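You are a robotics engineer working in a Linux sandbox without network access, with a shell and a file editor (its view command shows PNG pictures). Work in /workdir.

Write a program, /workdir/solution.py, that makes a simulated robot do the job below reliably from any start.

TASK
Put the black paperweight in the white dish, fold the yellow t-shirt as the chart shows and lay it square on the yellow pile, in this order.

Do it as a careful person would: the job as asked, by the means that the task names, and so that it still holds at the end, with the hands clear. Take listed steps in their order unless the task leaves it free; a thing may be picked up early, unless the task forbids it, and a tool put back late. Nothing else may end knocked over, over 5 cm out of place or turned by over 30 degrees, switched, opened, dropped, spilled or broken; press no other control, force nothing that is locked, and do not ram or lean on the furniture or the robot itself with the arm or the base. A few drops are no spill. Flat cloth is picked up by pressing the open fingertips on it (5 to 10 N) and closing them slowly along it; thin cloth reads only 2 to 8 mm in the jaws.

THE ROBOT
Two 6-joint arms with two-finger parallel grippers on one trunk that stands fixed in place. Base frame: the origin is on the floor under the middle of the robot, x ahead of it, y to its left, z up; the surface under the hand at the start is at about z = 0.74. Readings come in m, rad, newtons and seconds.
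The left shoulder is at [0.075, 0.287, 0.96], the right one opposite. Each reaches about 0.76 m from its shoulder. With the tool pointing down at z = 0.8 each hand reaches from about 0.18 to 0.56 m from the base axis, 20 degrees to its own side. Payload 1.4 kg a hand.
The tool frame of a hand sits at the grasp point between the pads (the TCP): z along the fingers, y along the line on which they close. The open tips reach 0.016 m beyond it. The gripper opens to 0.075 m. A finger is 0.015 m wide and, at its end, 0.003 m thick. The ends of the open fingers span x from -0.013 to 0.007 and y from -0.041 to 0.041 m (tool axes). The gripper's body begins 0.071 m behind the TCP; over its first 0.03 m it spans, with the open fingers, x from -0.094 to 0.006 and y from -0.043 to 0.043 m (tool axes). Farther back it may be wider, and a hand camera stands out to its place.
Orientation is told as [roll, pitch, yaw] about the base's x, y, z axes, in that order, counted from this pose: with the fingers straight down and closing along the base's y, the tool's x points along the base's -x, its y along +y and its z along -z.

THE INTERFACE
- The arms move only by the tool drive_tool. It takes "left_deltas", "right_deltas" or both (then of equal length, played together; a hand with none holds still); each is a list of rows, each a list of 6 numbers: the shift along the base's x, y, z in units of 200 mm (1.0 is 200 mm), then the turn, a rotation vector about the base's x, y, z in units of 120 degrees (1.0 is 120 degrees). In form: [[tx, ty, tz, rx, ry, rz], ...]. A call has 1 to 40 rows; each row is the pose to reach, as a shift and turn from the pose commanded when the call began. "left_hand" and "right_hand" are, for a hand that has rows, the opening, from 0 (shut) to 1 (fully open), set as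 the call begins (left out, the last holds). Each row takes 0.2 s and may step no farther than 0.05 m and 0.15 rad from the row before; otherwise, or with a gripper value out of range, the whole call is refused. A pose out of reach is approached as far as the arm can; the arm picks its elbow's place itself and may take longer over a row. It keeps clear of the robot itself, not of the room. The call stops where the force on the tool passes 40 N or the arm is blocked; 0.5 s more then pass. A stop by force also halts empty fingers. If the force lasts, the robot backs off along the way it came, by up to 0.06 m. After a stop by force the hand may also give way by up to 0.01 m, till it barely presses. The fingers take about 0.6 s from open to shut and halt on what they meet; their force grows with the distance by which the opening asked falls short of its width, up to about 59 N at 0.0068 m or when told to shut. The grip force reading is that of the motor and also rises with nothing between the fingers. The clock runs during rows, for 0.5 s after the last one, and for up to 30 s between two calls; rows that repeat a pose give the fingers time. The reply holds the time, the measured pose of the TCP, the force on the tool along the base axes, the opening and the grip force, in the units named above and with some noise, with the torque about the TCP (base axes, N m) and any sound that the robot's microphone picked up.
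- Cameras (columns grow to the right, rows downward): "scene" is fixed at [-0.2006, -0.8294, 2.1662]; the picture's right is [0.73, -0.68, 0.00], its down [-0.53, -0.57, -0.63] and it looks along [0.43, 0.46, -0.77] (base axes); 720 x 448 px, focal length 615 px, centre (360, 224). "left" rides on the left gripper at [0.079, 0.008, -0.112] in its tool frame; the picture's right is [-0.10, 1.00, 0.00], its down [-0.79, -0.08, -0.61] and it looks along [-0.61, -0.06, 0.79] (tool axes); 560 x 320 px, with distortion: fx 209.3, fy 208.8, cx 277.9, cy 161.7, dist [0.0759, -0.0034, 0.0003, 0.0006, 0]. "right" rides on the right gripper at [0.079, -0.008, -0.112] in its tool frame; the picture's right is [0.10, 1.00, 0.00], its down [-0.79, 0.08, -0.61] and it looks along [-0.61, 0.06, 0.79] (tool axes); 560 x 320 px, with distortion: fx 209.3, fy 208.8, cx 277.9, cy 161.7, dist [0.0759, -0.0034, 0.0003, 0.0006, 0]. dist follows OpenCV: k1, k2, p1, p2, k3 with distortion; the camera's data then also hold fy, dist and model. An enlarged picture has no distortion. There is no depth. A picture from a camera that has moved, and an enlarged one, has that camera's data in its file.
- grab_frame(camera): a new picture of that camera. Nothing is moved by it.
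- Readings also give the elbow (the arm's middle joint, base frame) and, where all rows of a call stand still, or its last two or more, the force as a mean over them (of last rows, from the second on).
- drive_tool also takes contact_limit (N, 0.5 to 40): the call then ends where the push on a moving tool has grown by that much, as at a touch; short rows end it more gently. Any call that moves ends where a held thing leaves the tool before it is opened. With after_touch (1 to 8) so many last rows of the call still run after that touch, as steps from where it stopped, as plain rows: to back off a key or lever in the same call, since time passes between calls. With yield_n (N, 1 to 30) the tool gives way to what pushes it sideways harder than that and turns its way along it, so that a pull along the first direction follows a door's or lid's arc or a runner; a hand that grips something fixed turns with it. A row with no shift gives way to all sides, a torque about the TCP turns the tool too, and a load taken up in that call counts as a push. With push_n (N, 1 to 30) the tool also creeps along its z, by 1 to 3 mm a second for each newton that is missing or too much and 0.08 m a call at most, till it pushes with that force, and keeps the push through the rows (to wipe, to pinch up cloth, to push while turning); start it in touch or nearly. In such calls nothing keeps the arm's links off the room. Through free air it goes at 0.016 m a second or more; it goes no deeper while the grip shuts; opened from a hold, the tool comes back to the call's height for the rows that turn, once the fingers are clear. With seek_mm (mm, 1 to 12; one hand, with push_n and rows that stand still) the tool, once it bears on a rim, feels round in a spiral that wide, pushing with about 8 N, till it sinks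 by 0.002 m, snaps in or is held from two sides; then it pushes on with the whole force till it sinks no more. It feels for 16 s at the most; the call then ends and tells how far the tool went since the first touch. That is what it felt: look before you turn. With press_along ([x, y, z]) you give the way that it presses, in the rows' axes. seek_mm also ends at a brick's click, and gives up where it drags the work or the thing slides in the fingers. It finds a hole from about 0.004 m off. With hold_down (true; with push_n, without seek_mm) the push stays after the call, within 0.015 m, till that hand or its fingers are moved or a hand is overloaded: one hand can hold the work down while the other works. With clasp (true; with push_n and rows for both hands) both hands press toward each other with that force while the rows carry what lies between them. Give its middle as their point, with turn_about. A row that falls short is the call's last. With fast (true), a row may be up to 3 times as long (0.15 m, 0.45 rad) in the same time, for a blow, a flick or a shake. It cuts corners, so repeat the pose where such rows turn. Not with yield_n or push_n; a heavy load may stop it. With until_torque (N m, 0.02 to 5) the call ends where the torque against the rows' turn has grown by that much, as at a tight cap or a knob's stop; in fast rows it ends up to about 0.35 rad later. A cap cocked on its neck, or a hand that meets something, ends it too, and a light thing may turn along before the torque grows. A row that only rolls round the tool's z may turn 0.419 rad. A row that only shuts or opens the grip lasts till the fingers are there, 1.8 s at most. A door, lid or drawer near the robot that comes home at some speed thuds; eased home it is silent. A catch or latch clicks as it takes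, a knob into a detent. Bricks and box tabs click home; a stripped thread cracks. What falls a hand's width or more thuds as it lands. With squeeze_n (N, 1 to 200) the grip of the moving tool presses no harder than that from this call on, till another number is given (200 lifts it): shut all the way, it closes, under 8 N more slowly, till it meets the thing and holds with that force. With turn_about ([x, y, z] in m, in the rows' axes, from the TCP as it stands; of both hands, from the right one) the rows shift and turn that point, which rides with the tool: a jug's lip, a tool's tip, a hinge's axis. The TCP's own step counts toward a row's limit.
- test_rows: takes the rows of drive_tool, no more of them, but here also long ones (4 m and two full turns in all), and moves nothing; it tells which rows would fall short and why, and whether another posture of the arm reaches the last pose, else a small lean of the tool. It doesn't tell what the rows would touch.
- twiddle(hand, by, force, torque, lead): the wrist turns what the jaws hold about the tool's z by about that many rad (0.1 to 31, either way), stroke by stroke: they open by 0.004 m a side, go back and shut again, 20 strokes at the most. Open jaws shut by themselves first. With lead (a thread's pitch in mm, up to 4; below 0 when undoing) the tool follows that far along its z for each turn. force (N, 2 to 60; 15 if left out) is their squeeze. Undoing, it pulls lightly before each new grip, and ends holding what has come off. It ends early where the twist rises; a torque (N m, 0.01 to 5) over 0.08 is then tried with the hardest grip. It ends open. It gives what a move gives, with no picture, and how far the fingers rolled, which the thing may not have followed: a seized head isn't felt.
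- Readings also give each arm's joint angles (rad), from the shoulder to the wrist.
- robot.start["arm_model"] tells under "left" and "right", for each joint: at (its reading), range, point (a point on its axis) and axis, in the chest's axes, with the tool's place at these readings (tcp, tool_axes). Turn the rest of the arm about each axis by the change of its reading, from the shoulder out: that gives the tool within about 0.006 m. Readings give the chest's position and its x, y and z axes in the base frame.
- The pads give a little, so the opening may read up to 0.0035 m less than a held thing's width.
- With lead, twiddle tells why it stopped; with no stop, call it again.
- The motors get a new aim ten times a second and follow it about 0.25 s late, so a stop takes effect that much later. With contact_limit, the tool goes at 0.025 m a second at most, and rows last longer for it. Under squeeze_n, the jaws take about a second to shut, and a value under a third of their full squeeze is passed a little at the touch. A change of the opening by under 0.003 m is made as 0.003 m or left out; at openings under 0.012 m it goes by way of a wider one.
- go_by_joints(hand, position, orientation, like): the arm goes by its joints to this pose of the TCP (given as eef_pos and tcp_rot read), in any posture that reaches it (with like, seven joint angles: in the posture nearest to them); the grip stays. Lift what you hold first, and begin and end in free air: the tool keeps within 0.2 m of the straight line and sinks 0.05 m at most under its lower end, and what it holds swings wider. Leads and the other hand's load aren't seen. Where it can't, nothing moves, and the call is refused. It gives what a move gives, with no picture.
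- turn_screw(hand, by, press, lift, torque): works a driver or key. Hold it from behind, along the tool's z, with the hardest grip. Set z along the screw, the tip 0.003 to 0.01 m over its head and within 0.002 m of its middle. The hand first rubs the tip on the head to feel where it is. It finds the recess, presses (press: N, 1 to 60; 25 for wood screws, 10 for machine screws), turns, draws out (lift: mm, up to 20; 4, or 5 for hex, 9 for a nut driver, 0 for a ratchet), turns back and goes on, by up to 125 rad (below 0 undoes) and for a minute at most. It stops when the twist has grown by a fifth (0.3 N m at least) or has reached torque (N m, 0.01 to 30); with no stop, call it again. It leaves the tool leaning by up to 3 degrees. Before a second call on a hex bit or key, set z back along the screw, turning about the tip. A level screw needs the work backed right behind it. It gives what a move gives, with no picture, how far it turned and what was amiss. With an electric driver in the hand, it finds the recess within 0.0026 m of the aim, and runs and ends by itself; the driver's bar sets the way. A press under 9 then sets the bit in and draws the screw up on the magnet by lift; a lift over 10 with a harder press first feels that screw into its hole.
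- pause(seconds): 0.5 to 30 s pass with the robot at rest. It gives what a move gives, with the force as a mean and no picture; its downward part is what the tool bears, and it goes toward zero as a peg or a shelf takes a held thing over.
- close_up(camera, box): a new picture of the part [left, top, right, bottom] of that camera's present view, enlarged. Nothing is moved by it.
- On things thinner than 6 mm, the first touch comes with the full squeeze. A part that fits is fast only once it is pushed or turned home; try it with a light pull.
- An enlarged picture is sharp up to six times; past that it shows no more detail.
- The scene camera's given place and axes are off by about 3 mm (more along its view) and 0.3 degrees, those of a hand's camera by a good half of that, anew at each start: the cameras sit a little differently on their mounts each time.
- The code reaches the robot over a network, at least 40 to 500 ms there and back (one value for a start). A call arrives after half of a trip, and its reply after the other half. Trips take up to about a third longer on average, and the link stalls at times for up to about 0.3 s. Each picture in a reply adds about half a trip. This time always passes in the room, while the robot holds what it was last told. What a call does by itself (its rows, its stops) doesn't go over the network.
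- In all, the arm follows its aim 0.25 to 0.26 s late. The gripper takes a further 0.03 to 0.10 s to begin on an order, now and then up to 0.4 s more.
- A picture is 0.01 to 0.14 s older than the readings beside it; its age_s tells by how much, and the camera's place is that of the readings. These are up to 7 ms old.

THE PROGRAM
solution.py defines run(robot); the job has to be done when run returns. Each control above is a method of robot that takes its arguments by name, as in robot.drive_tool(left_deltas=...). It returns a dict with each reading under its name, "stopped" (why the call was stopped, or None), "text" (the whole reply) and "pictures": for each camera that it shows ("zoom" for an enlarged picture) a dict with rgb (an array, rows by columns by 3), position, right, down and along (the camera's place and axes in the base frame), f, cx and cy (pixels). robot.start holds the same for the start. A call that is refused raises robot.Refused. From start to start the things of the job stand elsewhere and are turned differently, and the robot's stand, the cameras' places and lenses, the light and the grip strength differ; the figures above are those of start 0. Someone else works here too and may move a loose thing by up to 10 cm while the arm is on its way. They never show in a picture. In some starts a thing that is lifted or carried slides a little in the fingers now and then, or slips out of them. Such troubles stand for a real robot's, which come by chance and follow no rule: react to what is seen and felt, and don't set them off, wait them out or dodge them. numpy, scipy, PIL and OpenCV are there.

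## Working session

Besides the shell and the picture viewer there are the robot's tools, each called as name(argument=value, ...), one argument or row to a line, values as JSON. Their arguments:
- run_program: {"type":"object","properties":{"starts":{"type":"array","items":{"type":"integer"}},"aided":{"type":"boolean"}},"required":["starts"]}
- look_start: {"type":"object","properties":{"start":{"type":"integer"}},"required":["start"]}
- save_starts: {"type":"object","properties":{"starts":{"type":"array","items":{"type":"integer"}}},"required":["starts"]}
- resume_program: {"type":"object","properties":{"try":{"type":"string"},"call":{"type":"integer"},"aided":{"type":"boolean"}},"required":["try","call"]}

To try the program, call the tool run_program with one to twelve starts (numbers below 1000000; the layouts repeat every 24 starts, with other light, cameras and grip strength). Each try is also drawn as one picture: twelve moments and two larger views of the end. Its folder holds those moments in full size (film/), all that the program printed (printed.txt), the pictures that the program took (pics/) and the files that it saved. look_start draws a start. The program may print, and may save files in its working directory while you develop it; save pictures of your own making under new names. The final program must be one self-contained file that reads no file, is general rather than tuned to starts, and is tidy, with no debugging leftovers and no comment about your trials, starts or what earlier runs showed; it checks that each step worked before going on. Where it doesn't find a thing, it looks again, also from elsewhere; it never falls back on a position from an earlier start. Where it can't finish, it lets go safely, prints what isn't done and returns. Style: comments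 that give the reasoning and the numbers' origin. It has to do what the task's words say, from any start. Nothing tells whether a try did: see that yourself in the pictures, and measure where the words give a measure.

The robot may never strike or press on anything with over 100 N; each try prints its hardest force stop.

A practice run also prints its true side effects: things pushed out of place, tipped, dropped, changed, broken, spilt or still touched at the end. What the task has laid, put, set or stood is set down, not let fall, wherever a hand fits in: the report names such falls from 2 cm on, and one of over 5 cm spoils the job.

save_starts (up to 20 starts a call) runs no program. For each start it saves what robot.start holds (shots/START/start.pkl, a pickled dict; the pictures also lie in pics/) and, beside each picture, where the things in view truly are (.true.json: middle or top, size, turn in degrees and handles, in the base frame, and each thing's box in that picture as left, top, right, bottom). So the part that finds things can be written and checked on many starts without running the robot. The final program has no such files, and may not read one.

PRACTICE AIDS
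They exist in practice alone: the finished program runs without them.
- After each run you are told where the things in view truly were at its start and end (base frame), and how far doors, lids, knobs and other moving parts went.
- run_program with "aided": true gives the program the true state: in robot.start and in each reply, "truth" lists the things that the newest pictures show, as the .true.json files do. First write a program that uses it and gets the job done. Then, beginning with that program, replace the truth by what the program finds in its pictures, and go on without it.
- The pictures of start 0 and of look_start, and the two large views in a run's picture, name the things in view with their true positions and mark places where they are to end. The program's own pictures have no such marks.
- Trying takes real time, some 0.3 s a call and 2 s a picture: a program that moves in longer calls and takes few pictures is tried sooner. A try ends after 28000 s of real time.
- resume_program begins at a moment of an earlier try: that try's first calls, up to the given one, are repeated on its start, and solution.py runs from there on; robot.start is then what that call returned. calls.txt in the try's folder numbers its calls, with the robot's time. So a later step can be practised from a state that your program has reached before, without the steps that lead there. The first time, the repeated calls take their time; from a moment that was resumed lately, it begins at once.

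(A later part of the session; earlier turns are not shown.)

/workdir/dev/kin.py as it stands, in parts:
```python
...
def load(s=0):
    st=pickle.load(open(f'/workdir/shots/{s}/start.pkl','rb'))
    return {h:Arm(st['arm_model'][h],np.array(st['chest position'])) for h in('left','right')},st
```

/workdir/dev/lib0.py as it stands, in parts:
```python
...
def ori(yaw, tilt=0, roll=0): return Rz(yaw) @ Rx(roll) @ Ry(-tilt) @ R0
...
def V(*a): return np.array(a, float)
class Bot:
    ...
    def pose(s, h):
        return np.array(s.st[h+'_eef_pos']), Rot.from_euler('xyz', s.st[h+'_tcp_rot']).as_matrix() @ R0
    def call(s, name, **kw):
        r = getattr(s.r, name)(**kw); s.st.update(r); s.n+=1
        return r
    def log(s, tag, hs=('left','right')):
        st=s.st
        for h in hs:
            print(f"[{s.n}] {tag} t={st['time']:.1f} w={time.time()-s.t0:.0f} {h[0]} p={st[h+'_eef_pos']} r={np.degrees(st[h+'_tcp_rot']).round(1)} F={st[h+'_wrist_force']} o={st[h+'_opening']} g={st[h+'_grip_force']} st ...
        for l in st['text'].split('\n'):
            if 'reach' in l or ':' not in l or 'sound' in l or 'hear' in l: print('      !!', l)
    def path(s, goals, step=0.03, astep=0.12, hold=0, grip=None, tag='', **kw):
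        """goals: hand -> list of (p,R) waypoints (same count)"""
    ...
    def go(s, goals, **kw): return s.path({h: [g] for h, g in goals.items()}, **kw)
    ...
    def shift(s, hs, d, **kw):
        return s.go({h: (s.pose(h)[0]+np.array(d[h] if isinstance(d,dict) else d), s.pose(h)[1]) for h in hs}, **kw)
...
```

View /tmp/sheet.png

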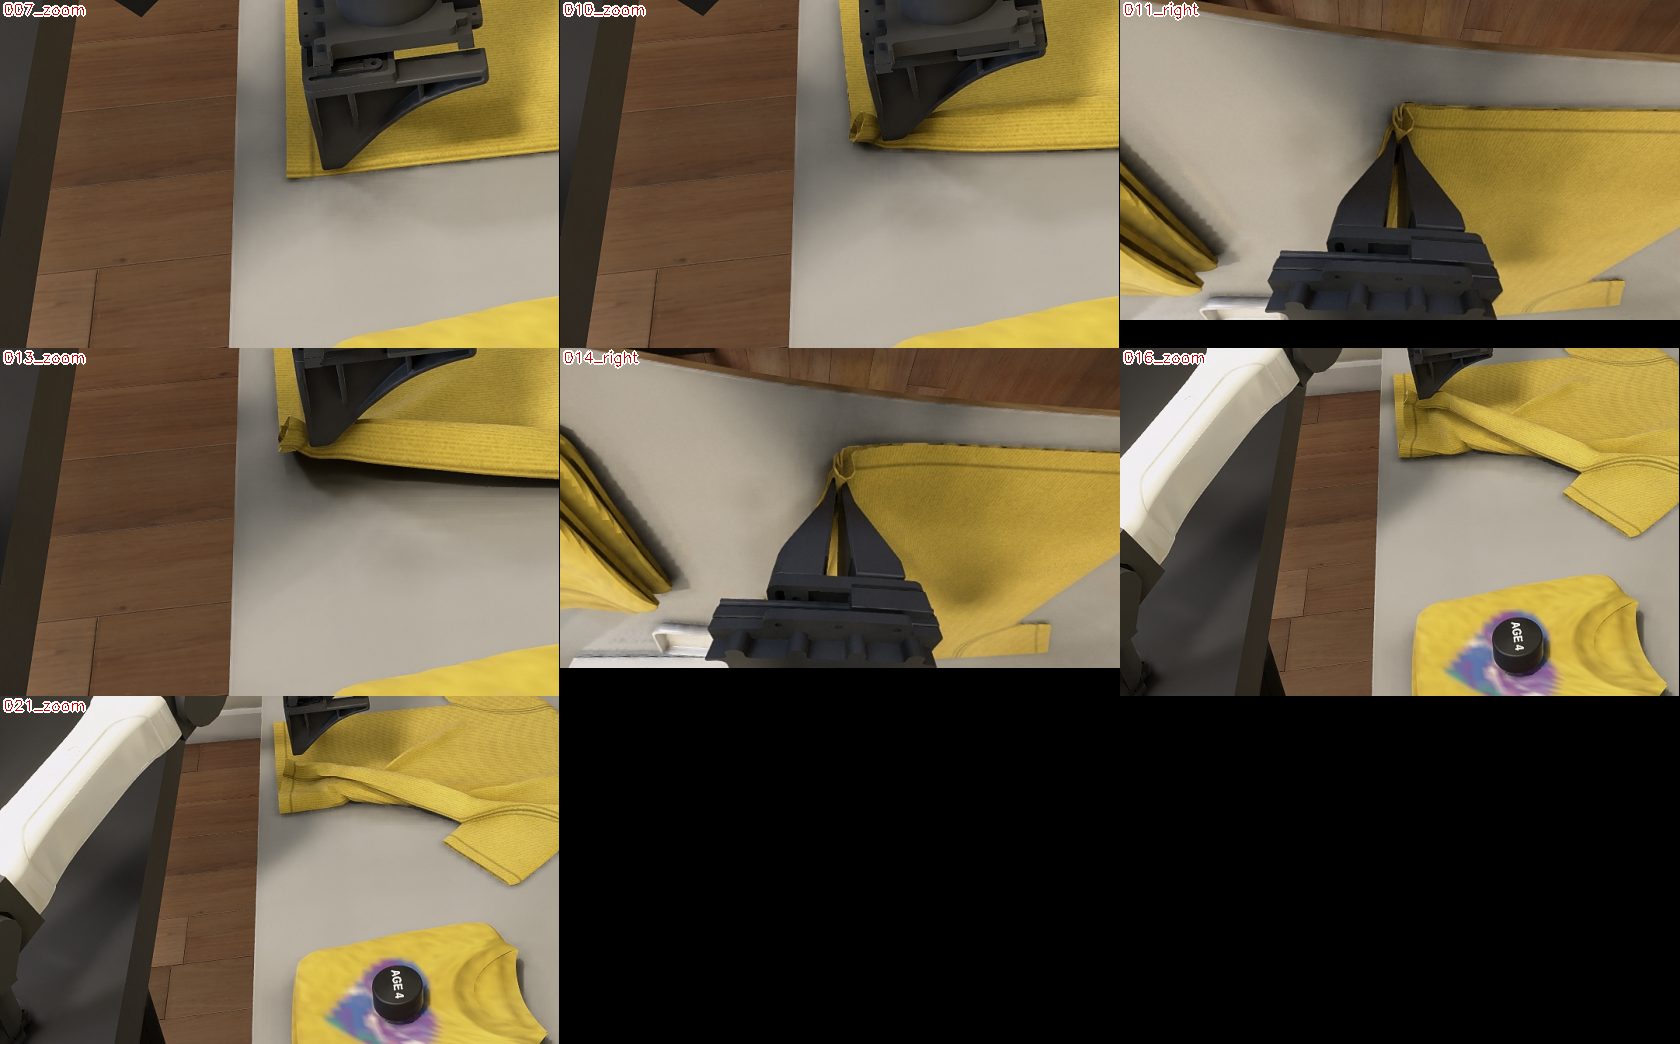

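```bash
cd /workdir; cat > dev/e2.py <<'EOF'
def run(robot):
    b = Bot(robot)
    print(b.r.start['text'])
    b.go({'left':(V(0.3,0.42,0.95),ori(20)),'right':(V(0.4,-0.15,0.9),ori(0))},tag='park')
    h='right'
    for i in range(4):
        b.call('pause',seconds=0.5); b.log('p',[h])
    for d in ([0,0,-0.05],[0,0,0.05],[0,0.1,0],[0,-0.1,0],[0.05,0,0],[-0.05,0,0],[0,0.005,0],[0,0.005,0],[0,-0.01,0]):
        p0=b.pose(h)[0]
        b.shift([h],V(*d),tag=str(d)); print('   moved',b.pose(h)[0]-p0)
        for i in range(3):
            b.call('pause',seconds=0.5); print('   moved',b.pose(h)[0]-p0, b.st['time'], np.degrees(b.st[h+'_tcp_rot']).round(1))
    b.go({'left':(V(0.35,0.2,0.85),ori(0)),'right':(V(0.35,-0.2,0.85),ori(0))},tag='sym',hold=5)
    def test(L,R_,tag):
        a={}
        for h,(p,R) in (('left',L),('right',R_)):
            p0,R0_=b.pose(h); w=Rot.from_matrix(R@R0_.T).as_rotvec()
            a[h+'_deltas']=[list(map(float,np.r_[(p-p0)/0.2,w/np.radians(120)]))]
        r=robot.test_rows(**a); print(tag, '|', r['text'].replace('\n',' ; ')[:330])
    for d in (0.18,0.15,0.12,0.09):
        test((V(0.35,d/2,0.77),ori(0)),(V(0.35,-d/2,0.77),ori(0)),f'vert yaw0 {d}')
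        test((V(0.35,d/2,0.77),ori(-45)),(V(0.35,-d/2,0.77),ori(45)),f'vert yaw45 {d}')
        test((V(0.35,d/2,0.77),ori(-45,30)),(V(0.35,-d/2,0.77),ori(45,30)),f'tilt30 yaw45 {d}')
        test((V(0.55,d/2,0.77),ori(-30,35)),(V(0.55,-d/2,0.77),ori(30,35)),f'far tilt35 yaw30 {d}')
    test((V(0.63,0.37,0.77),ori(10,30)),(V(0.3,0.3,0.77),ori(70,42)),'leftfold start')
    test((V(0.55,0.38,0.77),ori(10,30)),(V(0.21,0.31,0.77),ori(80,42)),'leftfold start near')
    test((V(0.52,0.27,0.77),ori(10,30)),(V(0.19,0.17,0.77),ori(80,30)),'leftfold start near7')
    test((V(0.19,-0.12,0.77),ori(-80,30)),(V(0.52,-0.2,0.77),ori(10,20)),'rightfold start near7')
    test((V(0.52,-0.18,0.8),ori(-46,48)),(V(0.52,-0.33,0.8),ori(0,0)),'pile collar')
    test((V(0.49,-0.18,0.8),ori(-46,48)),(V(0.33,-0.18,0.8),ori(0,0)),'pile left edge, left far')
    test((V(0.33,-0.18,0.8),ori(-60,48)),(V(0.49,-0.18,0.8),ori(0,0)),'pile left edge, left near')
    test((V(0.23,-0.2,0.8),ori(-70,48)),(V(0.4,-0.2,0.8),ori(0,0)),'pile left edge, left near2')
EOF
cat dev/lib0.py dev/e2.py > solution.py
```

```text
(no output)
```

run_program(
  starts=[5],
)

```text
start 5: the program ran to its end; ended at 50 s after 66 calls; force stops 0; side effects: none; picture: runs/006_start5/film.png
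truly, at the start (base frame, m): black paperweight middle [0.389, -0.257, 0.794], turned -89.0 degrees; tee dish top [0.652, -0.187, 0.744], turned -100.0 degrees; yellow t-shirt middle [0.512, 0.146, 0.742], its own corners (two of the hem, then the upper outer ends) [[0.28, -0.02, 0.742], [0.281, 0.313, 0.742], [0.628, 0.398, 0.743], [0.626, -0.107, 0.743]], the middle of its top edge [0.715, 0.145, 0.742], 100% lying open; folded yellow t-shirt middle [0.407, -0.259, 0.771], turned -88.0 degrees; folded yellow t-shirt middle [0.405, -0.255, 0.75], turned -90.0 degrees
truly, at the end (base frame, m): black paperweight middle [0.389, -0.257, 0.794], turned -89.0 degrees; tee dish top [0.652, -0.187, 0.744], turned -100.0 degrees; yellow t-shirt middle [0.512, 0.146, 0.742], its own corners (two of the hem, then the upper outer ends) [[0.28, -0.02, 0.742], [0.281, 0.313, 0.742], [0.628, 0.398, 0.743], [0.626, -0.107, 0.743]], the middle of its top edge [0.715, 0.145, 0.742], 100% lying open; folded yellow t-shirt middle [0.407, -0.259, 0.771], turned -88.0 degrees; folded yellow t-shirt middle [0.405, -0.255, 0.75], turned -90.0 degrees; white dish middle [0.652, -0.187, 0.748], turned -100.0 degrees
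ould meet the other arm; short by 0.012 m and 0.0 rad; another posture of the arm reaches the last pose)
vert yaw45 0.12 | left hand would fall short: row 1 (row 1: the arm would meet the other arm; short by 0.038 m and 0.175 rad; another posture of the arm reaches the last pose) ; right hand would fall short: row 1 (row 1: the arm would meet the other arm; short by 0.038 m and 0.175 rad; another posture of the arm reaches the last pose)
tilt30 yaw45 0.12 | every row is in reach
far tilt35 yaw30 0.12 | every row is in reach
vert yaw0 0.09 | left hand would fall short: row 1 (row 1: the arm would meet the other arm; short by 0.023 m and 0.0 rad; another posture of the arm reaches the last pose) ; right hand would fall short: row 1 (row 1: the arm would meet the other arm; short by 0.024 m and 0.0 rad; another posture of the arm reaches the last pose)
vert yaw45 0.09 | left hand would fall short: row 1 (row 1: the arm would meet the other arm; short by 0.051 m and 0.209 rad; another posture of the arm reaches the last pose) ; right hand would fall short: row 1 (row 1: the arm would meet the other arm; short by 0.051 m and 0.209 rad; another posture of the arm reaches the last pose)
tilt30 yaw45 0.09 | every row is in reach
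far tilt35 yaw30 0.09 | every row is in reach
leftfold start | every row is in reach
leftfold start near | right hand would fall short: row 1 (row 1: the arm would meet the robot's body; short by 0.096 m and 0.279 rad; no clear posture reaches the last pose from here)
leftfold start near7 | right hand would fall short: row 1 (row 1: the arm would meet the robot's body; short by 0.101 m and 0.367 rad; no clear posture reaches the last pose from here)
rightfold start near7 | left hand would fall short: row 1 (row 1: the arm would meet the robot's body; short by 0.081 m and 0.332 rad; no clear posture reaches the last pose from here)
pile collar | every row is in reach
pile left edge, left far | left hand would fall short: row 1 (row 1: the arm would meet the other arm; short by 0.077 m and 0.209 rad; no clear posture reaches the last pose from here; it does with the tool turned by [-0.192, -0.175, 0.0] rad about the base axes)
pile left edge, left near | every row is in reach
pile left edge, left near2 | left hand would fall short: row 1 (row 1: the arm would meet the robot's body; short by 0.014 m and 0.052 rad; no clear posture reaches the last pose from here; it does with the tool turned by [-0.07, 0.157, -0.192] rad about the base axes)
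```

```bash
cd /workdir; cat $(ls -d runs/* | tail -1)/printed.txt | tail -n +19
```

```text
chest axes: [[1.0, -0.0004, 0.0], [0.0004, 1.0, 0.0], [0.0, 0.0, 1.0]]
[1] park t=2.8 w=2 l p=[0.2941, 0.4196, 0.9509] r=[ 0.4  0.6 21.2] F=[-2.8, -0.5, -1.7] o=0.075 g=0.0 stop=None
[1] park t=2.8 w=2 r p=[0.3935, -0.148, 0.9026] r=[ 0.2  0.8 -0.2] F=[-3.5, -0.3, -0.9] o=0.075 g=0.1 stop=None
[2] p t=3.8 w=3 r p=[0.394, -0.1479, 0.9028] r=[ 0.2  0.6 -0.2] F=[-3.0, -0.9, -0.6] o=0.075 g=0.0 stop=None
[3] p t=4.9 w=4 r p=[0.3941, -0.1479, 0.9028] r=[ 0.2  0.6 -0.2] F=[-3.9, -0.9, -0.5] o=0.075 g=0.0 stop=None
[4] p t=6.0 w=5 r p=[0.3943, -0.1479, 0.9029] r=[ 0.2  0.6 -0.2] F=[-2.7, -1.1, -1.0] o=0.075 g=0.0 stop=None
[5] p t=7.0 w=7 r p=[0.3944, -0.1479, 0.9029] r=[ 0.2  0.6 -0.2] F=[-2.8, -0.2, -0.7] o=0.075 g=0.0 stop=None
[6] [0, 0, -0.05] t=8.0 w=7 r p=[0.3961, -0.1475, 0.8598] r=[ 0.2  0.6 -0.1] F=[-0.8, 0.6, -0.8] o=0.075 g=0.0 stop=None
   moved [ 0.0017  0.0004 -0.0431]
   moved [ 0.0057  0.0018 -0.0439] 9.1 [ 0.6 -0.4 -0.1]
   moved [ 0.0057  0.0017 -0.044 ] 10.2 [ 0.6 -0.4 -0.1]
   moved [ 0.0056  0.0016 -0.044 ] 11.2 [ 0.6 -0.4 -0.1]
[10] [0, 0, 0.05] t=12.2 w=11 r p=[0.3989, -0.1472, 0.891] r=[ 0.1  0.8 -0.1] F=[0.3, 1.6, -1.1] o=0.075 g=0.2 stop=None
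   moved [-0.0011 -0.0009  0.0321]
   moved [-0.0052 -0.0028  0.0338] 13.2 [-0.3  1.7 -0.1]
   moved [-0.0051 -0.0028  0.0339] 14.3 [-0.3  1.7 -0.1]
   moved [-0.005  -0.0028  0.034 ] 15.4 [-0.3  1.7 -0.1]
[14] [0, 0.1, 0] t=16.8 w=15 r p=[0.3998, -0.0522, 0.9053] r=[ 0.9 -0.8  0.8] F=[-3.9, -2.4, -0.5] o=0.075 g=0.1 stop=None
   moved [0.0048 0.0969 0.0124]
   moved [0.0021 0.0961 0.0128] 17.8 [ 0.6 -0.2  0.3]
   moved [0.0022 0.0962 0.0129] 18.9 [ 0.6 -0.3  0.3]
   moved [0.0023 0.0962 0.0129] 20.0 [ 0.6 -0.3  0.3]
[18] [0, -0.1, 0] t=21.3 w=19 r p=[0.3985, -0.1482, 0.895] r=[-0.5  1.6 -1.1] F=[3.5, 2.3, 0.7] o=0.075 g=0.1 stop=None
   moved [ 0.0012 -0.0953 -0.0108]
   moved [ 0.0023 -0.096  -0.0116] 22.4 [-0.3  1.4 -0.4]
   moved [ 0.0022 -0.0961 -0.0116] 23.5 [-0.3  1.4 -0.4]
   moved [ 0.0022 -0.0961 -0.0116] 24.5 [-0.3  1.4 -0.4]
[22] [0.05, 0, 0] t=25.5 w=22 r p=[0.4553, -0.1464, 0.9033] r=[ 0.8 -1.7 -0.5] F=[-3.6, -0.7, -2.1] o=0.075 g=0.1 stop=None
   moved [0.0558 0.0026 0.0091]
   moved [0.0505 0.0006 0.0099] 26.6 [ 0.3 -0.4 -0.2]
   moved [0.0506 0.0006 0.0099] 27.6 [ 0.3 -0.4 -0.2]
   moved [0.0507 0.0005 0.0099] 28.7 [ 0.3 -0.4 -0.2]
[26] [-0.05, 0, 0] t=29.7 w=26 r p=[0.3962, -0.1542, 0.8957] r=[-0.6  2.   0.2] F=[2.9, 1.3, 0.3] o=0.075 g=0.0 stop=None
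   moved [-0.054  -0.0057 -0.0084]
   moved [-0.0503 -0.0043 -0.0102] 30.7 [-0.2  1.   0. ]
   moved [-0.0504 -0.0043 -0.0102] 31.8 [-0.2  1.   0. ]
   moved [-0.0504 -0.0042 -0.0102] 32.9 [-0.2  1.   0. ]
[30] [0, 0.005, 0] t=33.6 w=30 r p=[0.398, -0.149, 0.894] r=[-0.2  1.1  0.1] F=[-0.3, -0.2, -0.6] o=0.075 g=0.1 stop=None
   moved [-0.0018  0.0037  0.0001]
   moved [-0.0019  0.0041  0.0002] 34.7 [-0.2  1.1  0. ]
   moved [-0.0019  0.0042  0.0003] 35.8 [-0.2  1.   0. ]
   moved [-0.0019  0.0044  0.0002] 36.9 [-0.2  1.   0. ]
[34] [0, 0.005, 0] t=37.6 w=33 r p=[0.3977, -0.1439, 0.8956] r=[-0.1  0.8  0. ] F=[-1.6, -1.0, -0.4] o=0.075 g=0.1 stop=None
   moved [-0.0002  0.0044  0.0015]
   moved [-0.0001  0.0047  0.0016] 38.7 [-0.1  0.8 -0.1]
   moved [-0.0001  0.0048  0.0017] 39.8 [-0.1  0.7 -0.1]
   moved [0.     0.0049 0.0018] 40.8 [-0.1  0.7 -0.1]
[38] [0, -0.01, 0] t=41.6 w=37 r p=[0.399, -0.1455, 0.8957] r=[-0.1  0.6 -0.2] F=[2.2, 1.2, 0.3] o=0.075 g=0.0 stop=None
   moved [ 0.0011 -0.0021 -0.0002]
   moved [ 0.0011 -0.0023 -0.0002] 42.7 [-0.1  0.7 -0.1]
   moved [ 0.0011 -0.0023 -0.0002] 43.7 [-0.1  0.7 -0.1]
   moved [ 0.0011 -0.0024 -0.0001] 44.8 [-0.1  0.7 -0.1]
[42] sym t=48.2 w=42 l p=[0.3466, 0.2011, 0.8531] r=[-0.2  0.2 -1.2] F=[-2.6, 1.2, -0.8] o=0.075 g=0.1 stop=None
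[42] sym t=48.2 w=42 r p=[0.3498, -0.2026, 0.8504] r=[0.  0.4 0.2] F=[1.6, 0.9, 0.0] o=0.075 g=0.0 stop=None
vert yaw0 0.18 | every row is in reach
vert yaw45 0.18 | left hand would fall short: row 1 (row 1: the arm would meet the other arm; short by 0.017 m and 0.087 rad; another posture of the arm reaches the last pose) ; right hand would fall short: row 1 (row 1: the arm would meet the other arm; short by 0.012 m and 0.07 rad; another posture of the arm reaches the last pose)
tilt30 yaw45 0.18 | every row is in reach
far tilt35 yaw30 0.18 | every row is in reach
vert yaw0 0.15 | every row is in reach
vert yaw45 0.15 | left hand would fall short: row 1 (row 1: the arm would meet the other arm; short by 0.034 m and 0.157 rad; another posture of the arm reaches the last pose) ; right hand would fall short: row 1 (row 1: the arm would meet the other arm; short by 0.018 m and 0.087 rad; another posture of the arm reaches the last pose)
tilt30 yaw45 0.15 | every row is in reach
far tilt35 yaw30 0.15 | every row is in reach
vert yaw0 0.12 | left hand would fall short: row 1 (row 1: the arm would meet the other arm; short by 0.011 m and 0.0 rad; another posture of the arm reaches the last pose) ; right hand would fall short: row 1 (row 1: the arm would meet the other arm; short by 0.012 m and 0.0 rad; another posture of the arm reaches the last pose)
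vert yaw45 0.12 | left hand would fall short: row 1 (row 1: the arm would meet the other arm; short by 0.038 m and 0.175 rad; another posture of the arm reaches the last pose) ; right hand would fall short: row 1 (row 1: the arm would meet the other arm; short by 0.038 m and 0.175 rad; another posture of the arm reaches the last pose)
tilt30 yaw45 0.12 | every row is in reach
far tilt35 yaw30 0.12 | every row is in reach
vert yaw0 0.09 | left hand would fall short: row 1 (row 1: the arm would meet the other arm; short by 0.023 m and 0.0 rad; another posture of the arm reaches the last pose) ; right hand would fall short: row 1 (row 1: the arm would meet the other arm; short by 0.024 m and 0.0 rad; another posture of the arm reaches the last pose)
vert yaw45 0.09 | left hand would fall short: row 1 (row 1: the arm would meet the other arm; short by 0.051 m and 0.209 rad; another posture of the arm reaches the last pose) ; right hand would fall short: row 1 (row 1: the arm would meet the other arm; short by 0.051 m and 0.209 rad; another posture of the arm reaches the last pose)
tilt30 yaw45 0.09 | every row is in reach
far tilt35 yaw30 0.09 | every row is in reach
leftfold start | every row is in reach
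leftfold start near | right hand would fall short: row 1 (row 1: the arm would meet the robot's body; short by 0.096 m and 0.279 rad; no clear posture reaches the last pose from here)
leftfold start near7 | right hand would fall short: row 1 (row 1: the arm would meet the robot's body; short by 0.101 m and 0.367 rad; no clear posture reaches the last pose from here)
rightfold start near7 | left hand would fall short: row 1 (row 1: the arm would meet the robot's body; short by 0.081 m and 0.332 rad; no clear posture reaches the last pose from here)
pile collar | every row is in reach
pile left edge, left far | left hand would fall short: row 1 (row 1: the arm would meet the other arm; short by 0.077 m and 0.209 rad; no clear posture reaches the last pose from here; it does with the tool turned by [-0.192, -0.175, 0.0] rad about the base axes)
pile left edge, left near | every row is in reach
pile left edge, left near2 | left hand would fall short: row 1 (row 1: the arm would meet the robot's body; short by 0.014 m and 0.052 rad; no clear posture reaches the last pose from here; it does with the tool turned by [-0.07, 0.157, -0.192] rad about the base axes)
```

```bash
cd /workdir; cat > /tmp/pl.py <<'EOF'
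import pickle,cv2,numpy as np
ims=[]
for s in (0,5,2,9,1,7):
    c=pickle.load(open(f'shots/{s}/start.pkl','rb'))['pictures']['scene']
    im=c['rgb'][:,:,::-1].copy(); im=np.clip((im/255.)**0.6*255,0,255).astype(np.uint8)
    def pr(p):
        d=np.array(p)-c['position']; z=d@c['along']; return (int(c['cx']+c['f']*(d@c['right'])/z),int(c['cy']+c['f']*(d@c['down'])/z))
    for z,col in ((0.893,(0,0,255)),(0.843,(0,255,0))):
        for x in (-0.12,0.125):
            ys=np.linspace(-0.42,0.42,20)
            for a,b in zip(ys,ys[1:]): cv2.line(im,pr((x,a,z)),pr((x,b,z)),col,1)
    for z in np.arange(0.9,1.6,0.05): cv2.circle(im,pr((-0.1,0,z)),2,(255,0,0),-1)
    ims.append(im)
cv2.imwrite('/tmp/sheet.png',np.vstack([np.hstack(ims[i:i+2]) for i in (0,2,4)]))
EOF
python3 /tmp/pl.py
```

```text
(no output)
```

View /tmp/sheet.png

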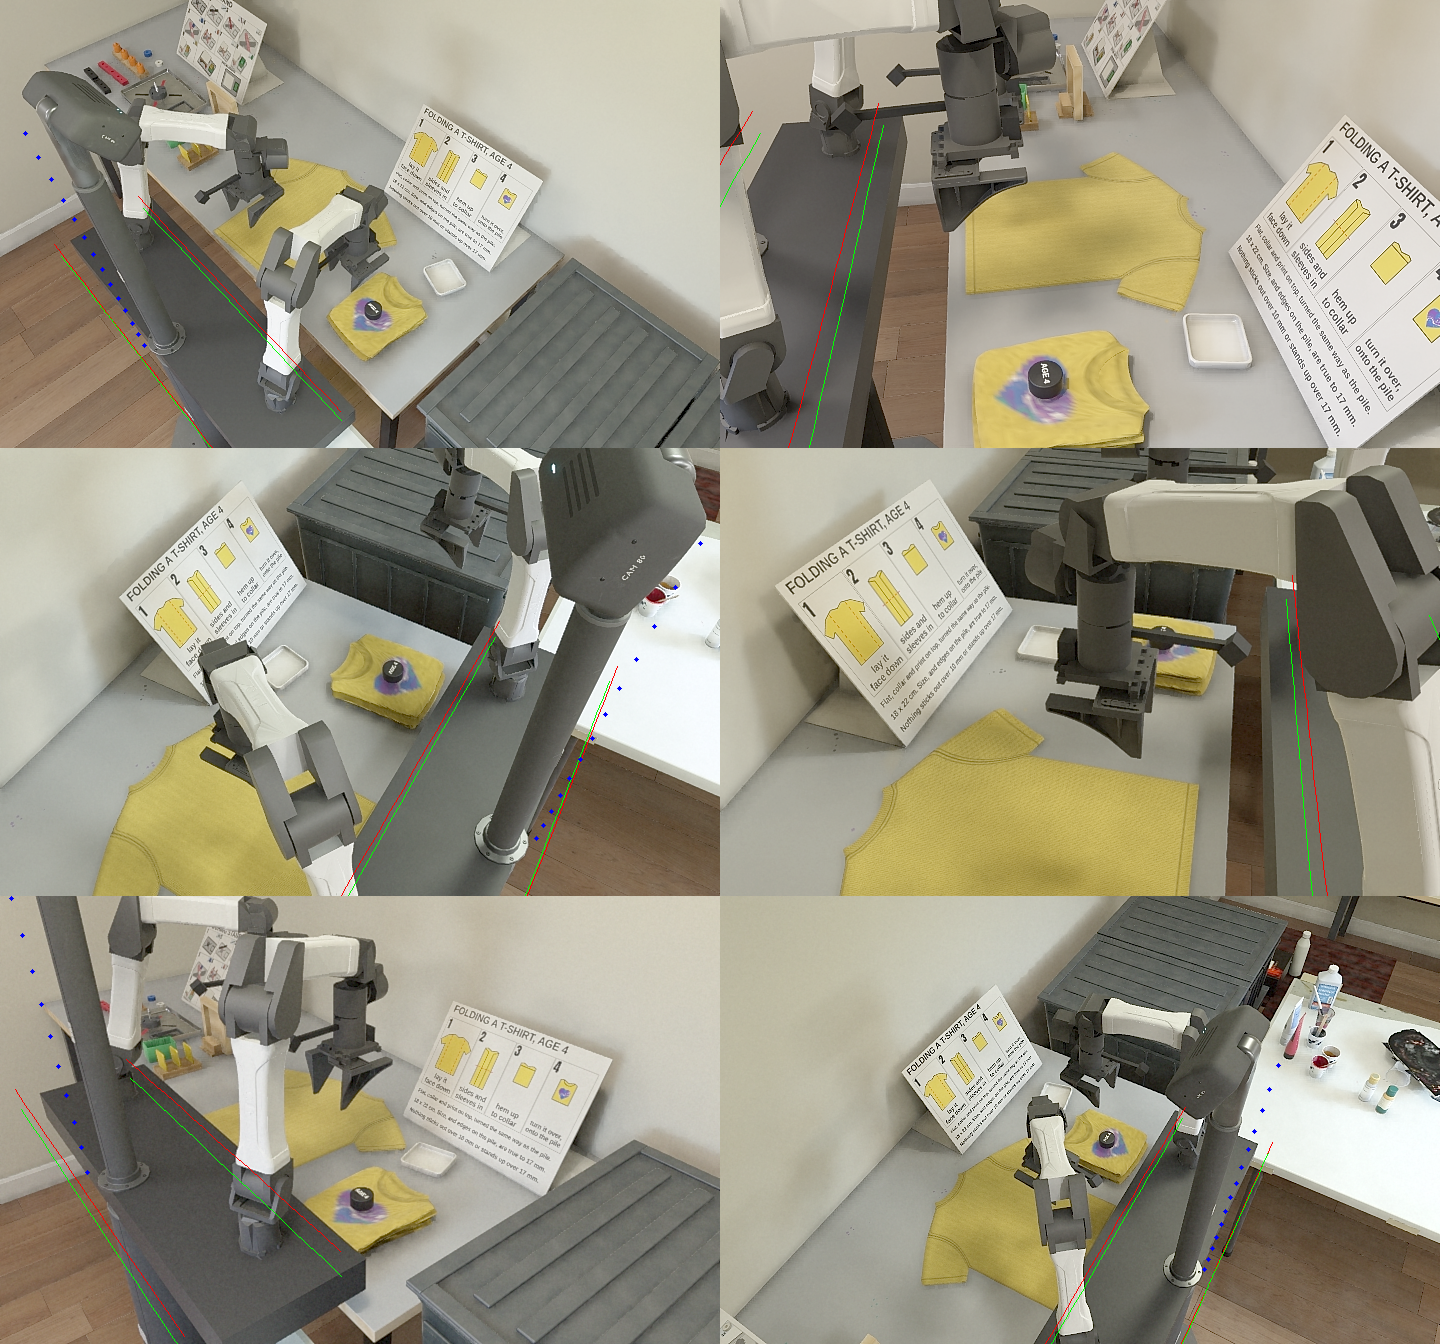

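```bash
cd /workdir; cat > /tmp/pl.py <<'EOF'
import pickle,cv2,numpy as np
def ray(s,u,v):
    c=pickle.load(open(f'shots/{s}/start.pkl','rb'))['pictures']['scene']
    d=c['along']+c['right']*(u-c['cx'])/c['f']+c['down']*(v-c['cy'])/c['f']; return c['position'],d/np.linalg.norm(d)
def tri(L):
    A=0;b=0
    for l in L:
        o,d=ray(*l); M=np.eye(3)-np.outer(d,d);A=A+M;b=b+M@o
    return np.linalg.solve(A,b)
print(tri([(1,365,366),(0,354,412),(9,1267-720,587-448),(2,490,624-448)]))
for s,u,v in ((1,365,366),(1,365,398),(5,906-720,122),(5,784-720,122)):
    o,d=ray(s,u,v)
    print([ (o+d*(z-o[2])/d[2]).round(3) for z in (0.88,0.86,0.83,0.80)])
EOF
python3 /tmp/pl.py
cat > dev/e3.py <<'EOF'
import re, json
def run(robot):
    b = Bot(robot)
    b.go({'left':(V(0.3,0.55,0.95),ori(45)),'right':(V(0.4,-0.1,0.85),ori(30,10))},tag='park',hold=3)
    out=[]
    h='right'
    for z in (0.757,0.82):
      for y in (-0.3,-0.1,0.1,0.25):
        for yaw in (-30,0,30,60,90,110):
          for tilt in (-15,0,20,40):
            p0,R0_=b.pose(h); R=ori(yaw,tilt); w=Rot.from_matrix(R@R0_.T).as_rotvec()
            xs=np.arange(0.34,0.115,-0.01)
            r=robot.test_rows(right_deltas=[list(map(float,np.r_[(V(x,y,z)-p0)/0.2,w/np.radians(120)])) for x in xs])
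            out.append((z,y,yaw,tilt,r['text']))
    json.dump(out,open('scan.json','w'))
EOF
cat dev/lib0.py dev/e3.py > solution.py
```

```text
[ 0.15541792 -0.43277008  0.85947465]
[array([ 0.147, -0.449,  0.88 ]), array([ 0.16 , -0.433,  0.86 ]), array([ 0.18 , -0.409,  0.83 ]), array([ 0.2  , -0.384,  0.8  ])]
[array([ 0.108, -0.497,  0.88 ]), array([ 0.12 , -0.482,  0.86 ]), array([ 0.138, -0.46 ,  0.83 ]), array([ 0.156, -0.438,  0.8  ])]
[array([0.182, 0.352, 0.88 ]), array([0.176, 0.393, 0.86 ]), array([0.167, 0.456, 0.83 ]), array([0.157, 0.518, 0.8  ])]
[array([-0.058,  0.39 ,  0.88 ]), array([-0.073,  0.433,  0.86 ]), array([-0.095,  0.497,  0.83 ]), array([-0.118,  0.561,  0.8  ])]
```

run_program(
  starts=[5],
  aided=true,
)

```text
start 5: the program ran to its end; ended at 17 s after 193 calls; force stops 0; side effects: none; picture: runs/007_start5/film.png
truly, at the start (base frame, m): black paperweight middle [0.389, -0.257, 0.794], turned -89.0 degrees; tee dish top [0.652, -0.187, 0.744], turned -100.0 degrees; yellow t-shirt middle [0.512, 0.146, 0.742], its own corners (two of the hem, then the upper outer ends) [[0.28, -0.02, 0.742], [0.281, 0.313, 0.742], [0.628, 0.398, 0.743], [0.626, -0.107, 0.743]], the middle of its top edge [0.715, 0.145, 0.742], 100% lying open; folded yellow t-shirt middle [0.407, -0.259, 0.771], turned -88.0 degrees; folded yellow t-shirt middle [0.405, -0.255, 0.75], turned -90.0 degrees
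truly, at the end (base frame, m): black paperweight middle [0.389, -0.257, 0.794], turned -89.0 degrees; tee dish top [0.652, -0.187, 0.744], turned -100.0 degrees; yellow t-shirt middle [0.512, 0.146, 0.742], its own corners (two of the hem, then the upper outer ends) [[0.28, -0.02, 0.742], [0.281, 0.313, 0.742], [0.628, 0.398, 0.743], [0.626, -0.107, 0.743]], the middle of its top edge [0.715, 0.145, 0.742], 100% lying open; folded yellow t-shirt middle [0.407, -0.259, 0.771], turned -88.0 degrees; cup divider middle [0.359, 0.58, 0.778], turned -90.0 degrees; folded yellow t-shirt middle [0.405, -0.255, 0.75], turned -90.0 degrees; cup divider middle [0.399, 0.58, 0.778], turned -90.0 degrees; cup divider middle [0.439, 0.58, 0.778], turned -90.0 degrees; divider block middle [0.4, 0.58, 0.75], turned -90.0 degrees; split cup middle [0.4, 0.695, 0.764], turned -98.0 degrees; white dish middle [0.652, -0.187, 0.748], turned -100.0 degrees; blank panel middle [0.56, 0.64, 0.818], turned -90.0 degrees; panel rest middle [0.56, 0.64, 0.757], turned -90.0 degrees; folding chart middle [0.836, -0.196, 0.873], turned -92.0 degrees
[1] park t=4.2 w=3 l p=[0.3002, 0.5523, 0.9516] r=[ 0.6 -0.6 45.4] F=[-3.1, -2.5, -2.0] o=0.075 g=0.0 stop=None
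[1] park t=4.2 w=3 r p=[0.3971, -0.102, 0.8542] r=[ 0.2 -9.6 29.1] F=[-1.4, -0.5, -0.6] o=0.075 g=0.0 stop=None
```

```bash
cd /workdir; python3 - <<'EOF'
import json,glob,re
d=sorted(glob.glob('runs/*'))[-1]
f=glob.glob(d+'/**/scan.json',recursive=True); print(f)
o=json.load(open(f[0]))
for x in o[:6]: print(x)
EOF
```

```text
['runs/007_start5/scan.json']
[0.757, -0.3, -30, -15, "right hand would fall short: row 17, 18, 19, 20, 21, 22, 23 (row 17: the arm would meet the robot's body; short by 0.005 m and 0.0 rad; no clear posture reaches the last pose from here)"]
[0.757, -0.3, -30, 0, "right hand would fall short: row 12, 13, 14, 15, 16, 17, 18, 19, 20, 21, 22, 23 (row 12: the arm would meet the robot's body; short by 0.008 m and 0.0 rad; no clear posture reaches the last pose from here)"]
[0.757, -0.3, -30, 20, "right hand would fall short: row 7, 8, 9, 10, 11, 12, 13, 14, 15, 16, 17, 18, 19, 20, 21, 22, 23 (row 7: the arm would meet the robot's body; short by 0.01 m and 0.0 rad; no clear posture reaches the last pose from here)"]
[0.757, -0.3, -30, 40, "right hand would fall short: row 5, 6, 7, 8, 9, 10, 11, 12, 13, 14, 15, 16, 17, 18, 19, 20, 21, 22, 23 (row 5: the arm would meet the robot's body; short by 0.004 m and 0.0 rad; no clear posture reaches the last pose from here)"]
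[0.757, -0.3, 0, -15, "right hand would fall short: row 19, 20, 21, 22, 23 (row 19: the arm would meet the robot's body; short by 0.008 m and 0.0 rad; no clear posture reaches the last pose from here)"]
[0.757, -0.3, 0, 0, "right hand would fall short: row 11, 12, 13, 14, 15, 16, 17, 18, 19, 20, 21, 22, 23 (row 11: the arm would meet the robot's body; short by 0.011 m and 0.0 rad; no clear posture reaches the last pose from here)"]
```

```bash
cd /workdir; python3 - <<'EOF'
import json,glob,re,numpy as np
o=json.load(open('runs/007_start5/scan.json'))
xs=np.arange(0.34,0.115,-0.01)
T={}
for z,y,yaw,tilt,t in o:
    m=re.search(r'row ([\d, ]+) \(row \d+: ([^;]*);',t)
    if not m: s='all'
    else:
        rows=[int(a) for a in m.group(1).split(',')]
        ok=[x for i,x in enumerate(xs) if i+1 not in rows]
        s=(f'{min(ok):.2f}-{max(ok):.2f}' if ok else '    -    ')+('B' if 'body' in m.group(2) else 'J')
    T.setdefault((z,y),{}).setdefault(yaw,[]).append(s)
for k,v in T.items():
    print(k,' tilt -15,0,20,40')
    for yaw,r in v.items(): print('   ',yaw,'\t',r)
EOF
```

```text
(0.757, -0.3)  tilt -15,0,20,40
    -30 	 ['0.19-0.34B', '0.24-0.34B', '0.29-0.34B', '0.31-0.34B']
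    0 	 ['0.17-0.34B', '0.25-0.34B', '0.30-0.34B', '0.32-0.34B']
    30 	 ['0.19-0.34B', '0.24-0.34B', '0.28-0.34B', '0.30-0.34B']
    60 	 ['0.22-0.34B', '0.22-0.34B', '0.23-0.34B', '0.24-0.34B']
    90 	 ['0.23-0.34B', '0.23-0.34B', '0.23-0.34B', '0.24-0.34J']
    110 	 ['0.26-0.34B', '0.25-0.34B', '0.25-0.34B', '    -    J']
(0.757, -0.1)  tilt -15,0,20,40
    -30 	 ['0.19-0.34B', '0.24-0.34B', '0.29-0.34B', '0.31-0.34B']
    0 	 ['0.16-0.34B', '0.25-0.34B', '0.30-0.34B', '0.32-0.34B']
    30 	 ['0.19-0.34B', '0.24-0.34B', '0.28-0.34B', '0.30-0.34B']
    60 	 ['0.22-0.34B', '0.22-0.34B', '0.23-0.34B', '0.24-0.34B']
    90 	 ['0.23-0.34B', '0.23-0.34B', '0.23-0.34B', '0.23-0.34B']
    110 	 ['0.26-0.34B', '0.25-0.34B', '0.25-0.34B', '0.24-0.34B']
(0.757, 0.1)  tilt -15,0,20,40
    -30 	 ['0.19-0.34B', '0.24-0.34B', '0.29-0.34B', '0.31-0.34B']
    0 	 ['0.16-0.31J', '0.25-0.34B', '0.30-0.34B', '0.32-0.34B']
    30 	 ['0.19-0.25J', '0.23-0.34B', '0.28-0.34B', '0.30-0.34B']
    60 	 ['0.22-0.23J', '0.22-0.34B', '0.23-0.34B', '0.24-0.34B']
    90 	 ['0.23-0.25J', '0.23-0.34B', '0.23-0.34B', '0.23-0.34B']
    110 	 ['0.26-0.29J', '0.25-0.34B', '0.25-0.34B', '0.24-0.34B']
(0.757, 0.25)  tilt -15,0,20,40
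    -30 	 ['    -    J', '    -    J', '    -    J', '    -    J']
    0 	 ['    -    J', '    -    J', '    -    J', '    -    J']
    30 	 ['    -    J', '    -    J', '    -    J', '0.30-0.34B']
    60 	 ['    -    J', '    -    J', '0.23-0.24J', '0.24-0.34B']
    90 	 ['    -    J', '    -    J', '0.23-0.23J', '0.23-0.34B']
    110 	 ['    -    J', '    -    J', '    -    J', '0.24-0.34B']
(0.82, -0.3)  tilt -15,0,20,40
    -30 	 ['0.19-0.34B', '0.21-0.34B', '0.22-0.34B', '0.31-0.34B']
    0 	 ['0.19-0.34B', '0.23-0.34B', '0.24-0.34B', '0.32-0.34B']
    30 	 ['0.19-0.34B', '0.20-0.34B', '0.21-0.34B', '0.30-0.34B']
    60 	 ['0.21-0.34B', '0.22-0.34B', '0.23-0.34B', '0.24-0.34B']
    90 	 ['0.23-0.34B', '0.22-0.34B', '0.22-0.34B', '0.24-0.34J']
    110 	 ['0.26-0.34B', '0.24-0.34B', '0.22-0.34B', '    -    J']
(0.82, -0.1)  tilt -15,0,20,40
    -30 	 ['0.19-0.34B', '0.20-0.34B', '0.21-0.34B', '0.31-0.34B']
    0 	 ['0.17-0.34B', '0.17-0.34B', '0.19-0.34B', '0.32-0.34B']
    30 	 ['0.19-0.34B', '0.20-0.34B', '0.21-0.34B', '0.30-0.34B']
    60 	 ['0.21-0.34B', '0.22-0.34B', '0.23-0.34B', '0.24-0.34B']
    90 	 ['0.23-0.34B', '0.22-0.34B', '0.22-0.34B', '0.23-0.34B']
    110 	 ['0.26-0.34B', '0.24-0.34B', '0.22-0.34B', '0.22-0.34B']
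(0.82, 0.1)  tilt -15,0,20,40
    -30 	 ['0.19-0.34B', '0.20-0.34B', '0.21-0.34B', '0.31-0.34B']
    0 	 ['0.17-0.30J', '0.17-0.34B', '0.19-0.34B', '0.32-0.34B']
    30 	 ['0.19-0.23J', '0.20-0.33J', '0.21-0.34B', '0.30-0.34B']
    60 	 ['    -    J', '0.22-0.33J', '0.23-0.34B', '0.24-0.34B']
    90 	 ['    -    J', '0.22-0.34B', '0.22-0.34B', '0.23-0.34B']
    110 	 ['0.26-0.27J', '0.24-0.34B', '0.22-0.34B', '0.22-0.34B']
(0.82, 0.25)  tilt -15,0,20,40
    -30 	 ['    -    J', '    -    J', '    -    J', '    -    J']
    0 	 ['    -    J', '    -    J', '    -    J', '    -    J']
    30 	 ['    -    J', '    -    J', '    -    J', '0.30-0.34B']
    60 	 ['    -    J', '    -    J', '    -    J', '0.24-0.34B']
    90 	 ['    -    J', '    -    J', '    -    J', '0.23-0.34B']
    110 	 ['    -    J', '    -    J', '    -    J', '0.22-0.33J']
```

```bash
cd /workdir; cat > dev/rect.py <<'EOF'
import numpy as np,cv2,json
def project(c,P):
    d=np.asarray(P,float)-np.array(c['position']); z=d@np.array(c['along'])
    x=d@np.array(c['right'])/z; y=d@np.array(c['down'])/z
    if c.get('dist') is not None:
        k1,k2,p1,p2,k3=c['dist']; r2=x*x+y*y; f=1+k1*r2+k2*r2*r2+k3*r2**3
        bad=r2>4
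        x,y=x*f+2*p1*x*y+p2*(r2+2*x*x),y*f+p1*(r2+2*y*y)+2*p2*x*y
        x=np.where(bad,1e3,x)
    x=np.where(z>0,x,1e3)
    return np.stack([c['cx']+c['f']*x,c['cy']+c.get('fy',c['f'])*y],-1)
def topview(c,rgb,x0=0.1,x1=0.8,y0=-0.5,y1=0.5,z=0.742,res=0.001,grid=True):
    X,Y=np.meshgrid(np.arange(x1,x0,-res),np.arange(y1,y0,-res),indexing='ij')
    uv=project(c,np.stack([X,Y,np.full_like(X,z)],-1)).astype(np.float32)-0.5
    im=cv2.remap(rgb,uv[...,0],uv[...,1],cv2.INTER_LINEAR)
    if grid:
        o=im.copy()
        for x in np.arange(np.ceil(x0*20)/20,x1,0.05):
            r=int(round((x1-x)/res)); cv2.line(o,(0,r),(im.shape[1],r),(255,255,255),1)
        for y in np.arange(np.ceil(y0*20)/20,y1,0.05):
            r=int(round((y1-y)/res)); cv2.line(o,(r,0),(r,im.shape[0]),(255,255,255),1)
        im=cv2.addWeighted(im,0.75,o,0.25,0)
        for x in np.arange(np.ceil(x0*20)/20,x1,0.05): cv2.putText(im,f'{x:.2f}',(0,int(round((x1-x)/res))),0,0.4,(255,255,0),1)
        for y in np.arange(np.ceil(y0*20)/20,y1,0.05): cv2.putText(im,f'{y:.2f}',(int(round((y1-y)/res)),10),0,0.4,(255,255,0),1)
    return im
def loadpic(f):
    return json.load(open(f[:-4]+'.json')),cv2.imread(f)
EOF
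python3 - <<'EOF'
import sys; sys.path.insert(0,'dev')
from rect import *
import pickle,json,glob
ims=[]
for s in (5,9):
    c=pickle.load(open(f'shots/{s}/start.pkl','rb'))['pictures']['scene']
    ims.append(topview(c,c['rgb'][:,:,::-1].copy(),0.15,0.9,-0.45,0.45,res=0.001))
cv2.imwrite('/tmp/sheet.png',np.hstack(ims))
seen={}
for f in sorted(glob.glob('shots/*/pics/*.true.json')):
    s=int(f.split('/')[1])%24
    t=json.load(open(f))
    for o in (t if isinstance(t,list) else t.get('things',t)):
        if o['name'] in('folding chart','white dish','yellow t-shirt'): seen.setdefault(s,{})[o['name']]=(o['centre'][:2],o.get('yaw'))
for s in sorted(seen): print(s,seen[s])
EOF
```

```text
0 {'yellow t-shirt': ([0.498, 0.137], None), 'white dish': ([0.63, -0.291], -110.0)}
1 {'yellow t-shirt': ([0.426, 0.14], None), 'white dish': ([0.535, -0.192], -72.0)}
2 {'yellow t-shirt': ([0.41, 0.156], None), 'white dish': ([0.536, -0.19], -103.0), 'folding chart': ([0.718, -0.233], -87.0)}
3 {'yellow t-shirt': ([0.441, 0.171], None), 'white dish': ([0.623, -0.18], -86.0), 'folding chart': ([0.8, -0.22], -90.0)}
4 {'yellow t-shirt': ([0.447, 0.089], None), 'white dish': ([0.564, -0.333], -71.0), 'folding chart': ([0.762, -0.267], -91.0)}
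5 {'yellow t-shirt': ([0.512, 0.146], None), 'white dish': ([0.652, -0.187], -100.0)}
6 {'yellow t-shirt': ([0.451, 0.155], None), 'white dish': ([0.595, -0.228], -75.0)}
7 {'yellow t-shirt': ([0.406, 0.029], None), 'white dish': ([0.532, -0.391], -77.0), 'folding chart': ([0.744, -0.29], -92.0)}
8 {'yellow t-shirt': ([0.498, 0.121], None), 'white dish': ([0.638, -0.271], -68.0)}
9 {'yellow t-shirt': ([0.476, 0.14], None), 'white dish': ([0.555, -0.308], -91.0), 'folding chart': ([0.773, -0.216], -95.0)}
10 {'yellow t-shirt': ([0.445, 0.088], None), 'white dish': ([0.611, -0.333], -77.0), 'folding chart': ([0.782, -0.25], -89.0)}
11 {'yellow t-shirt': ([0.426, 0.14], None), 'white dish': ([0.537, -0.248], -86.0), 'folding chart': ([0.744, -0.171], -90.0)}
```

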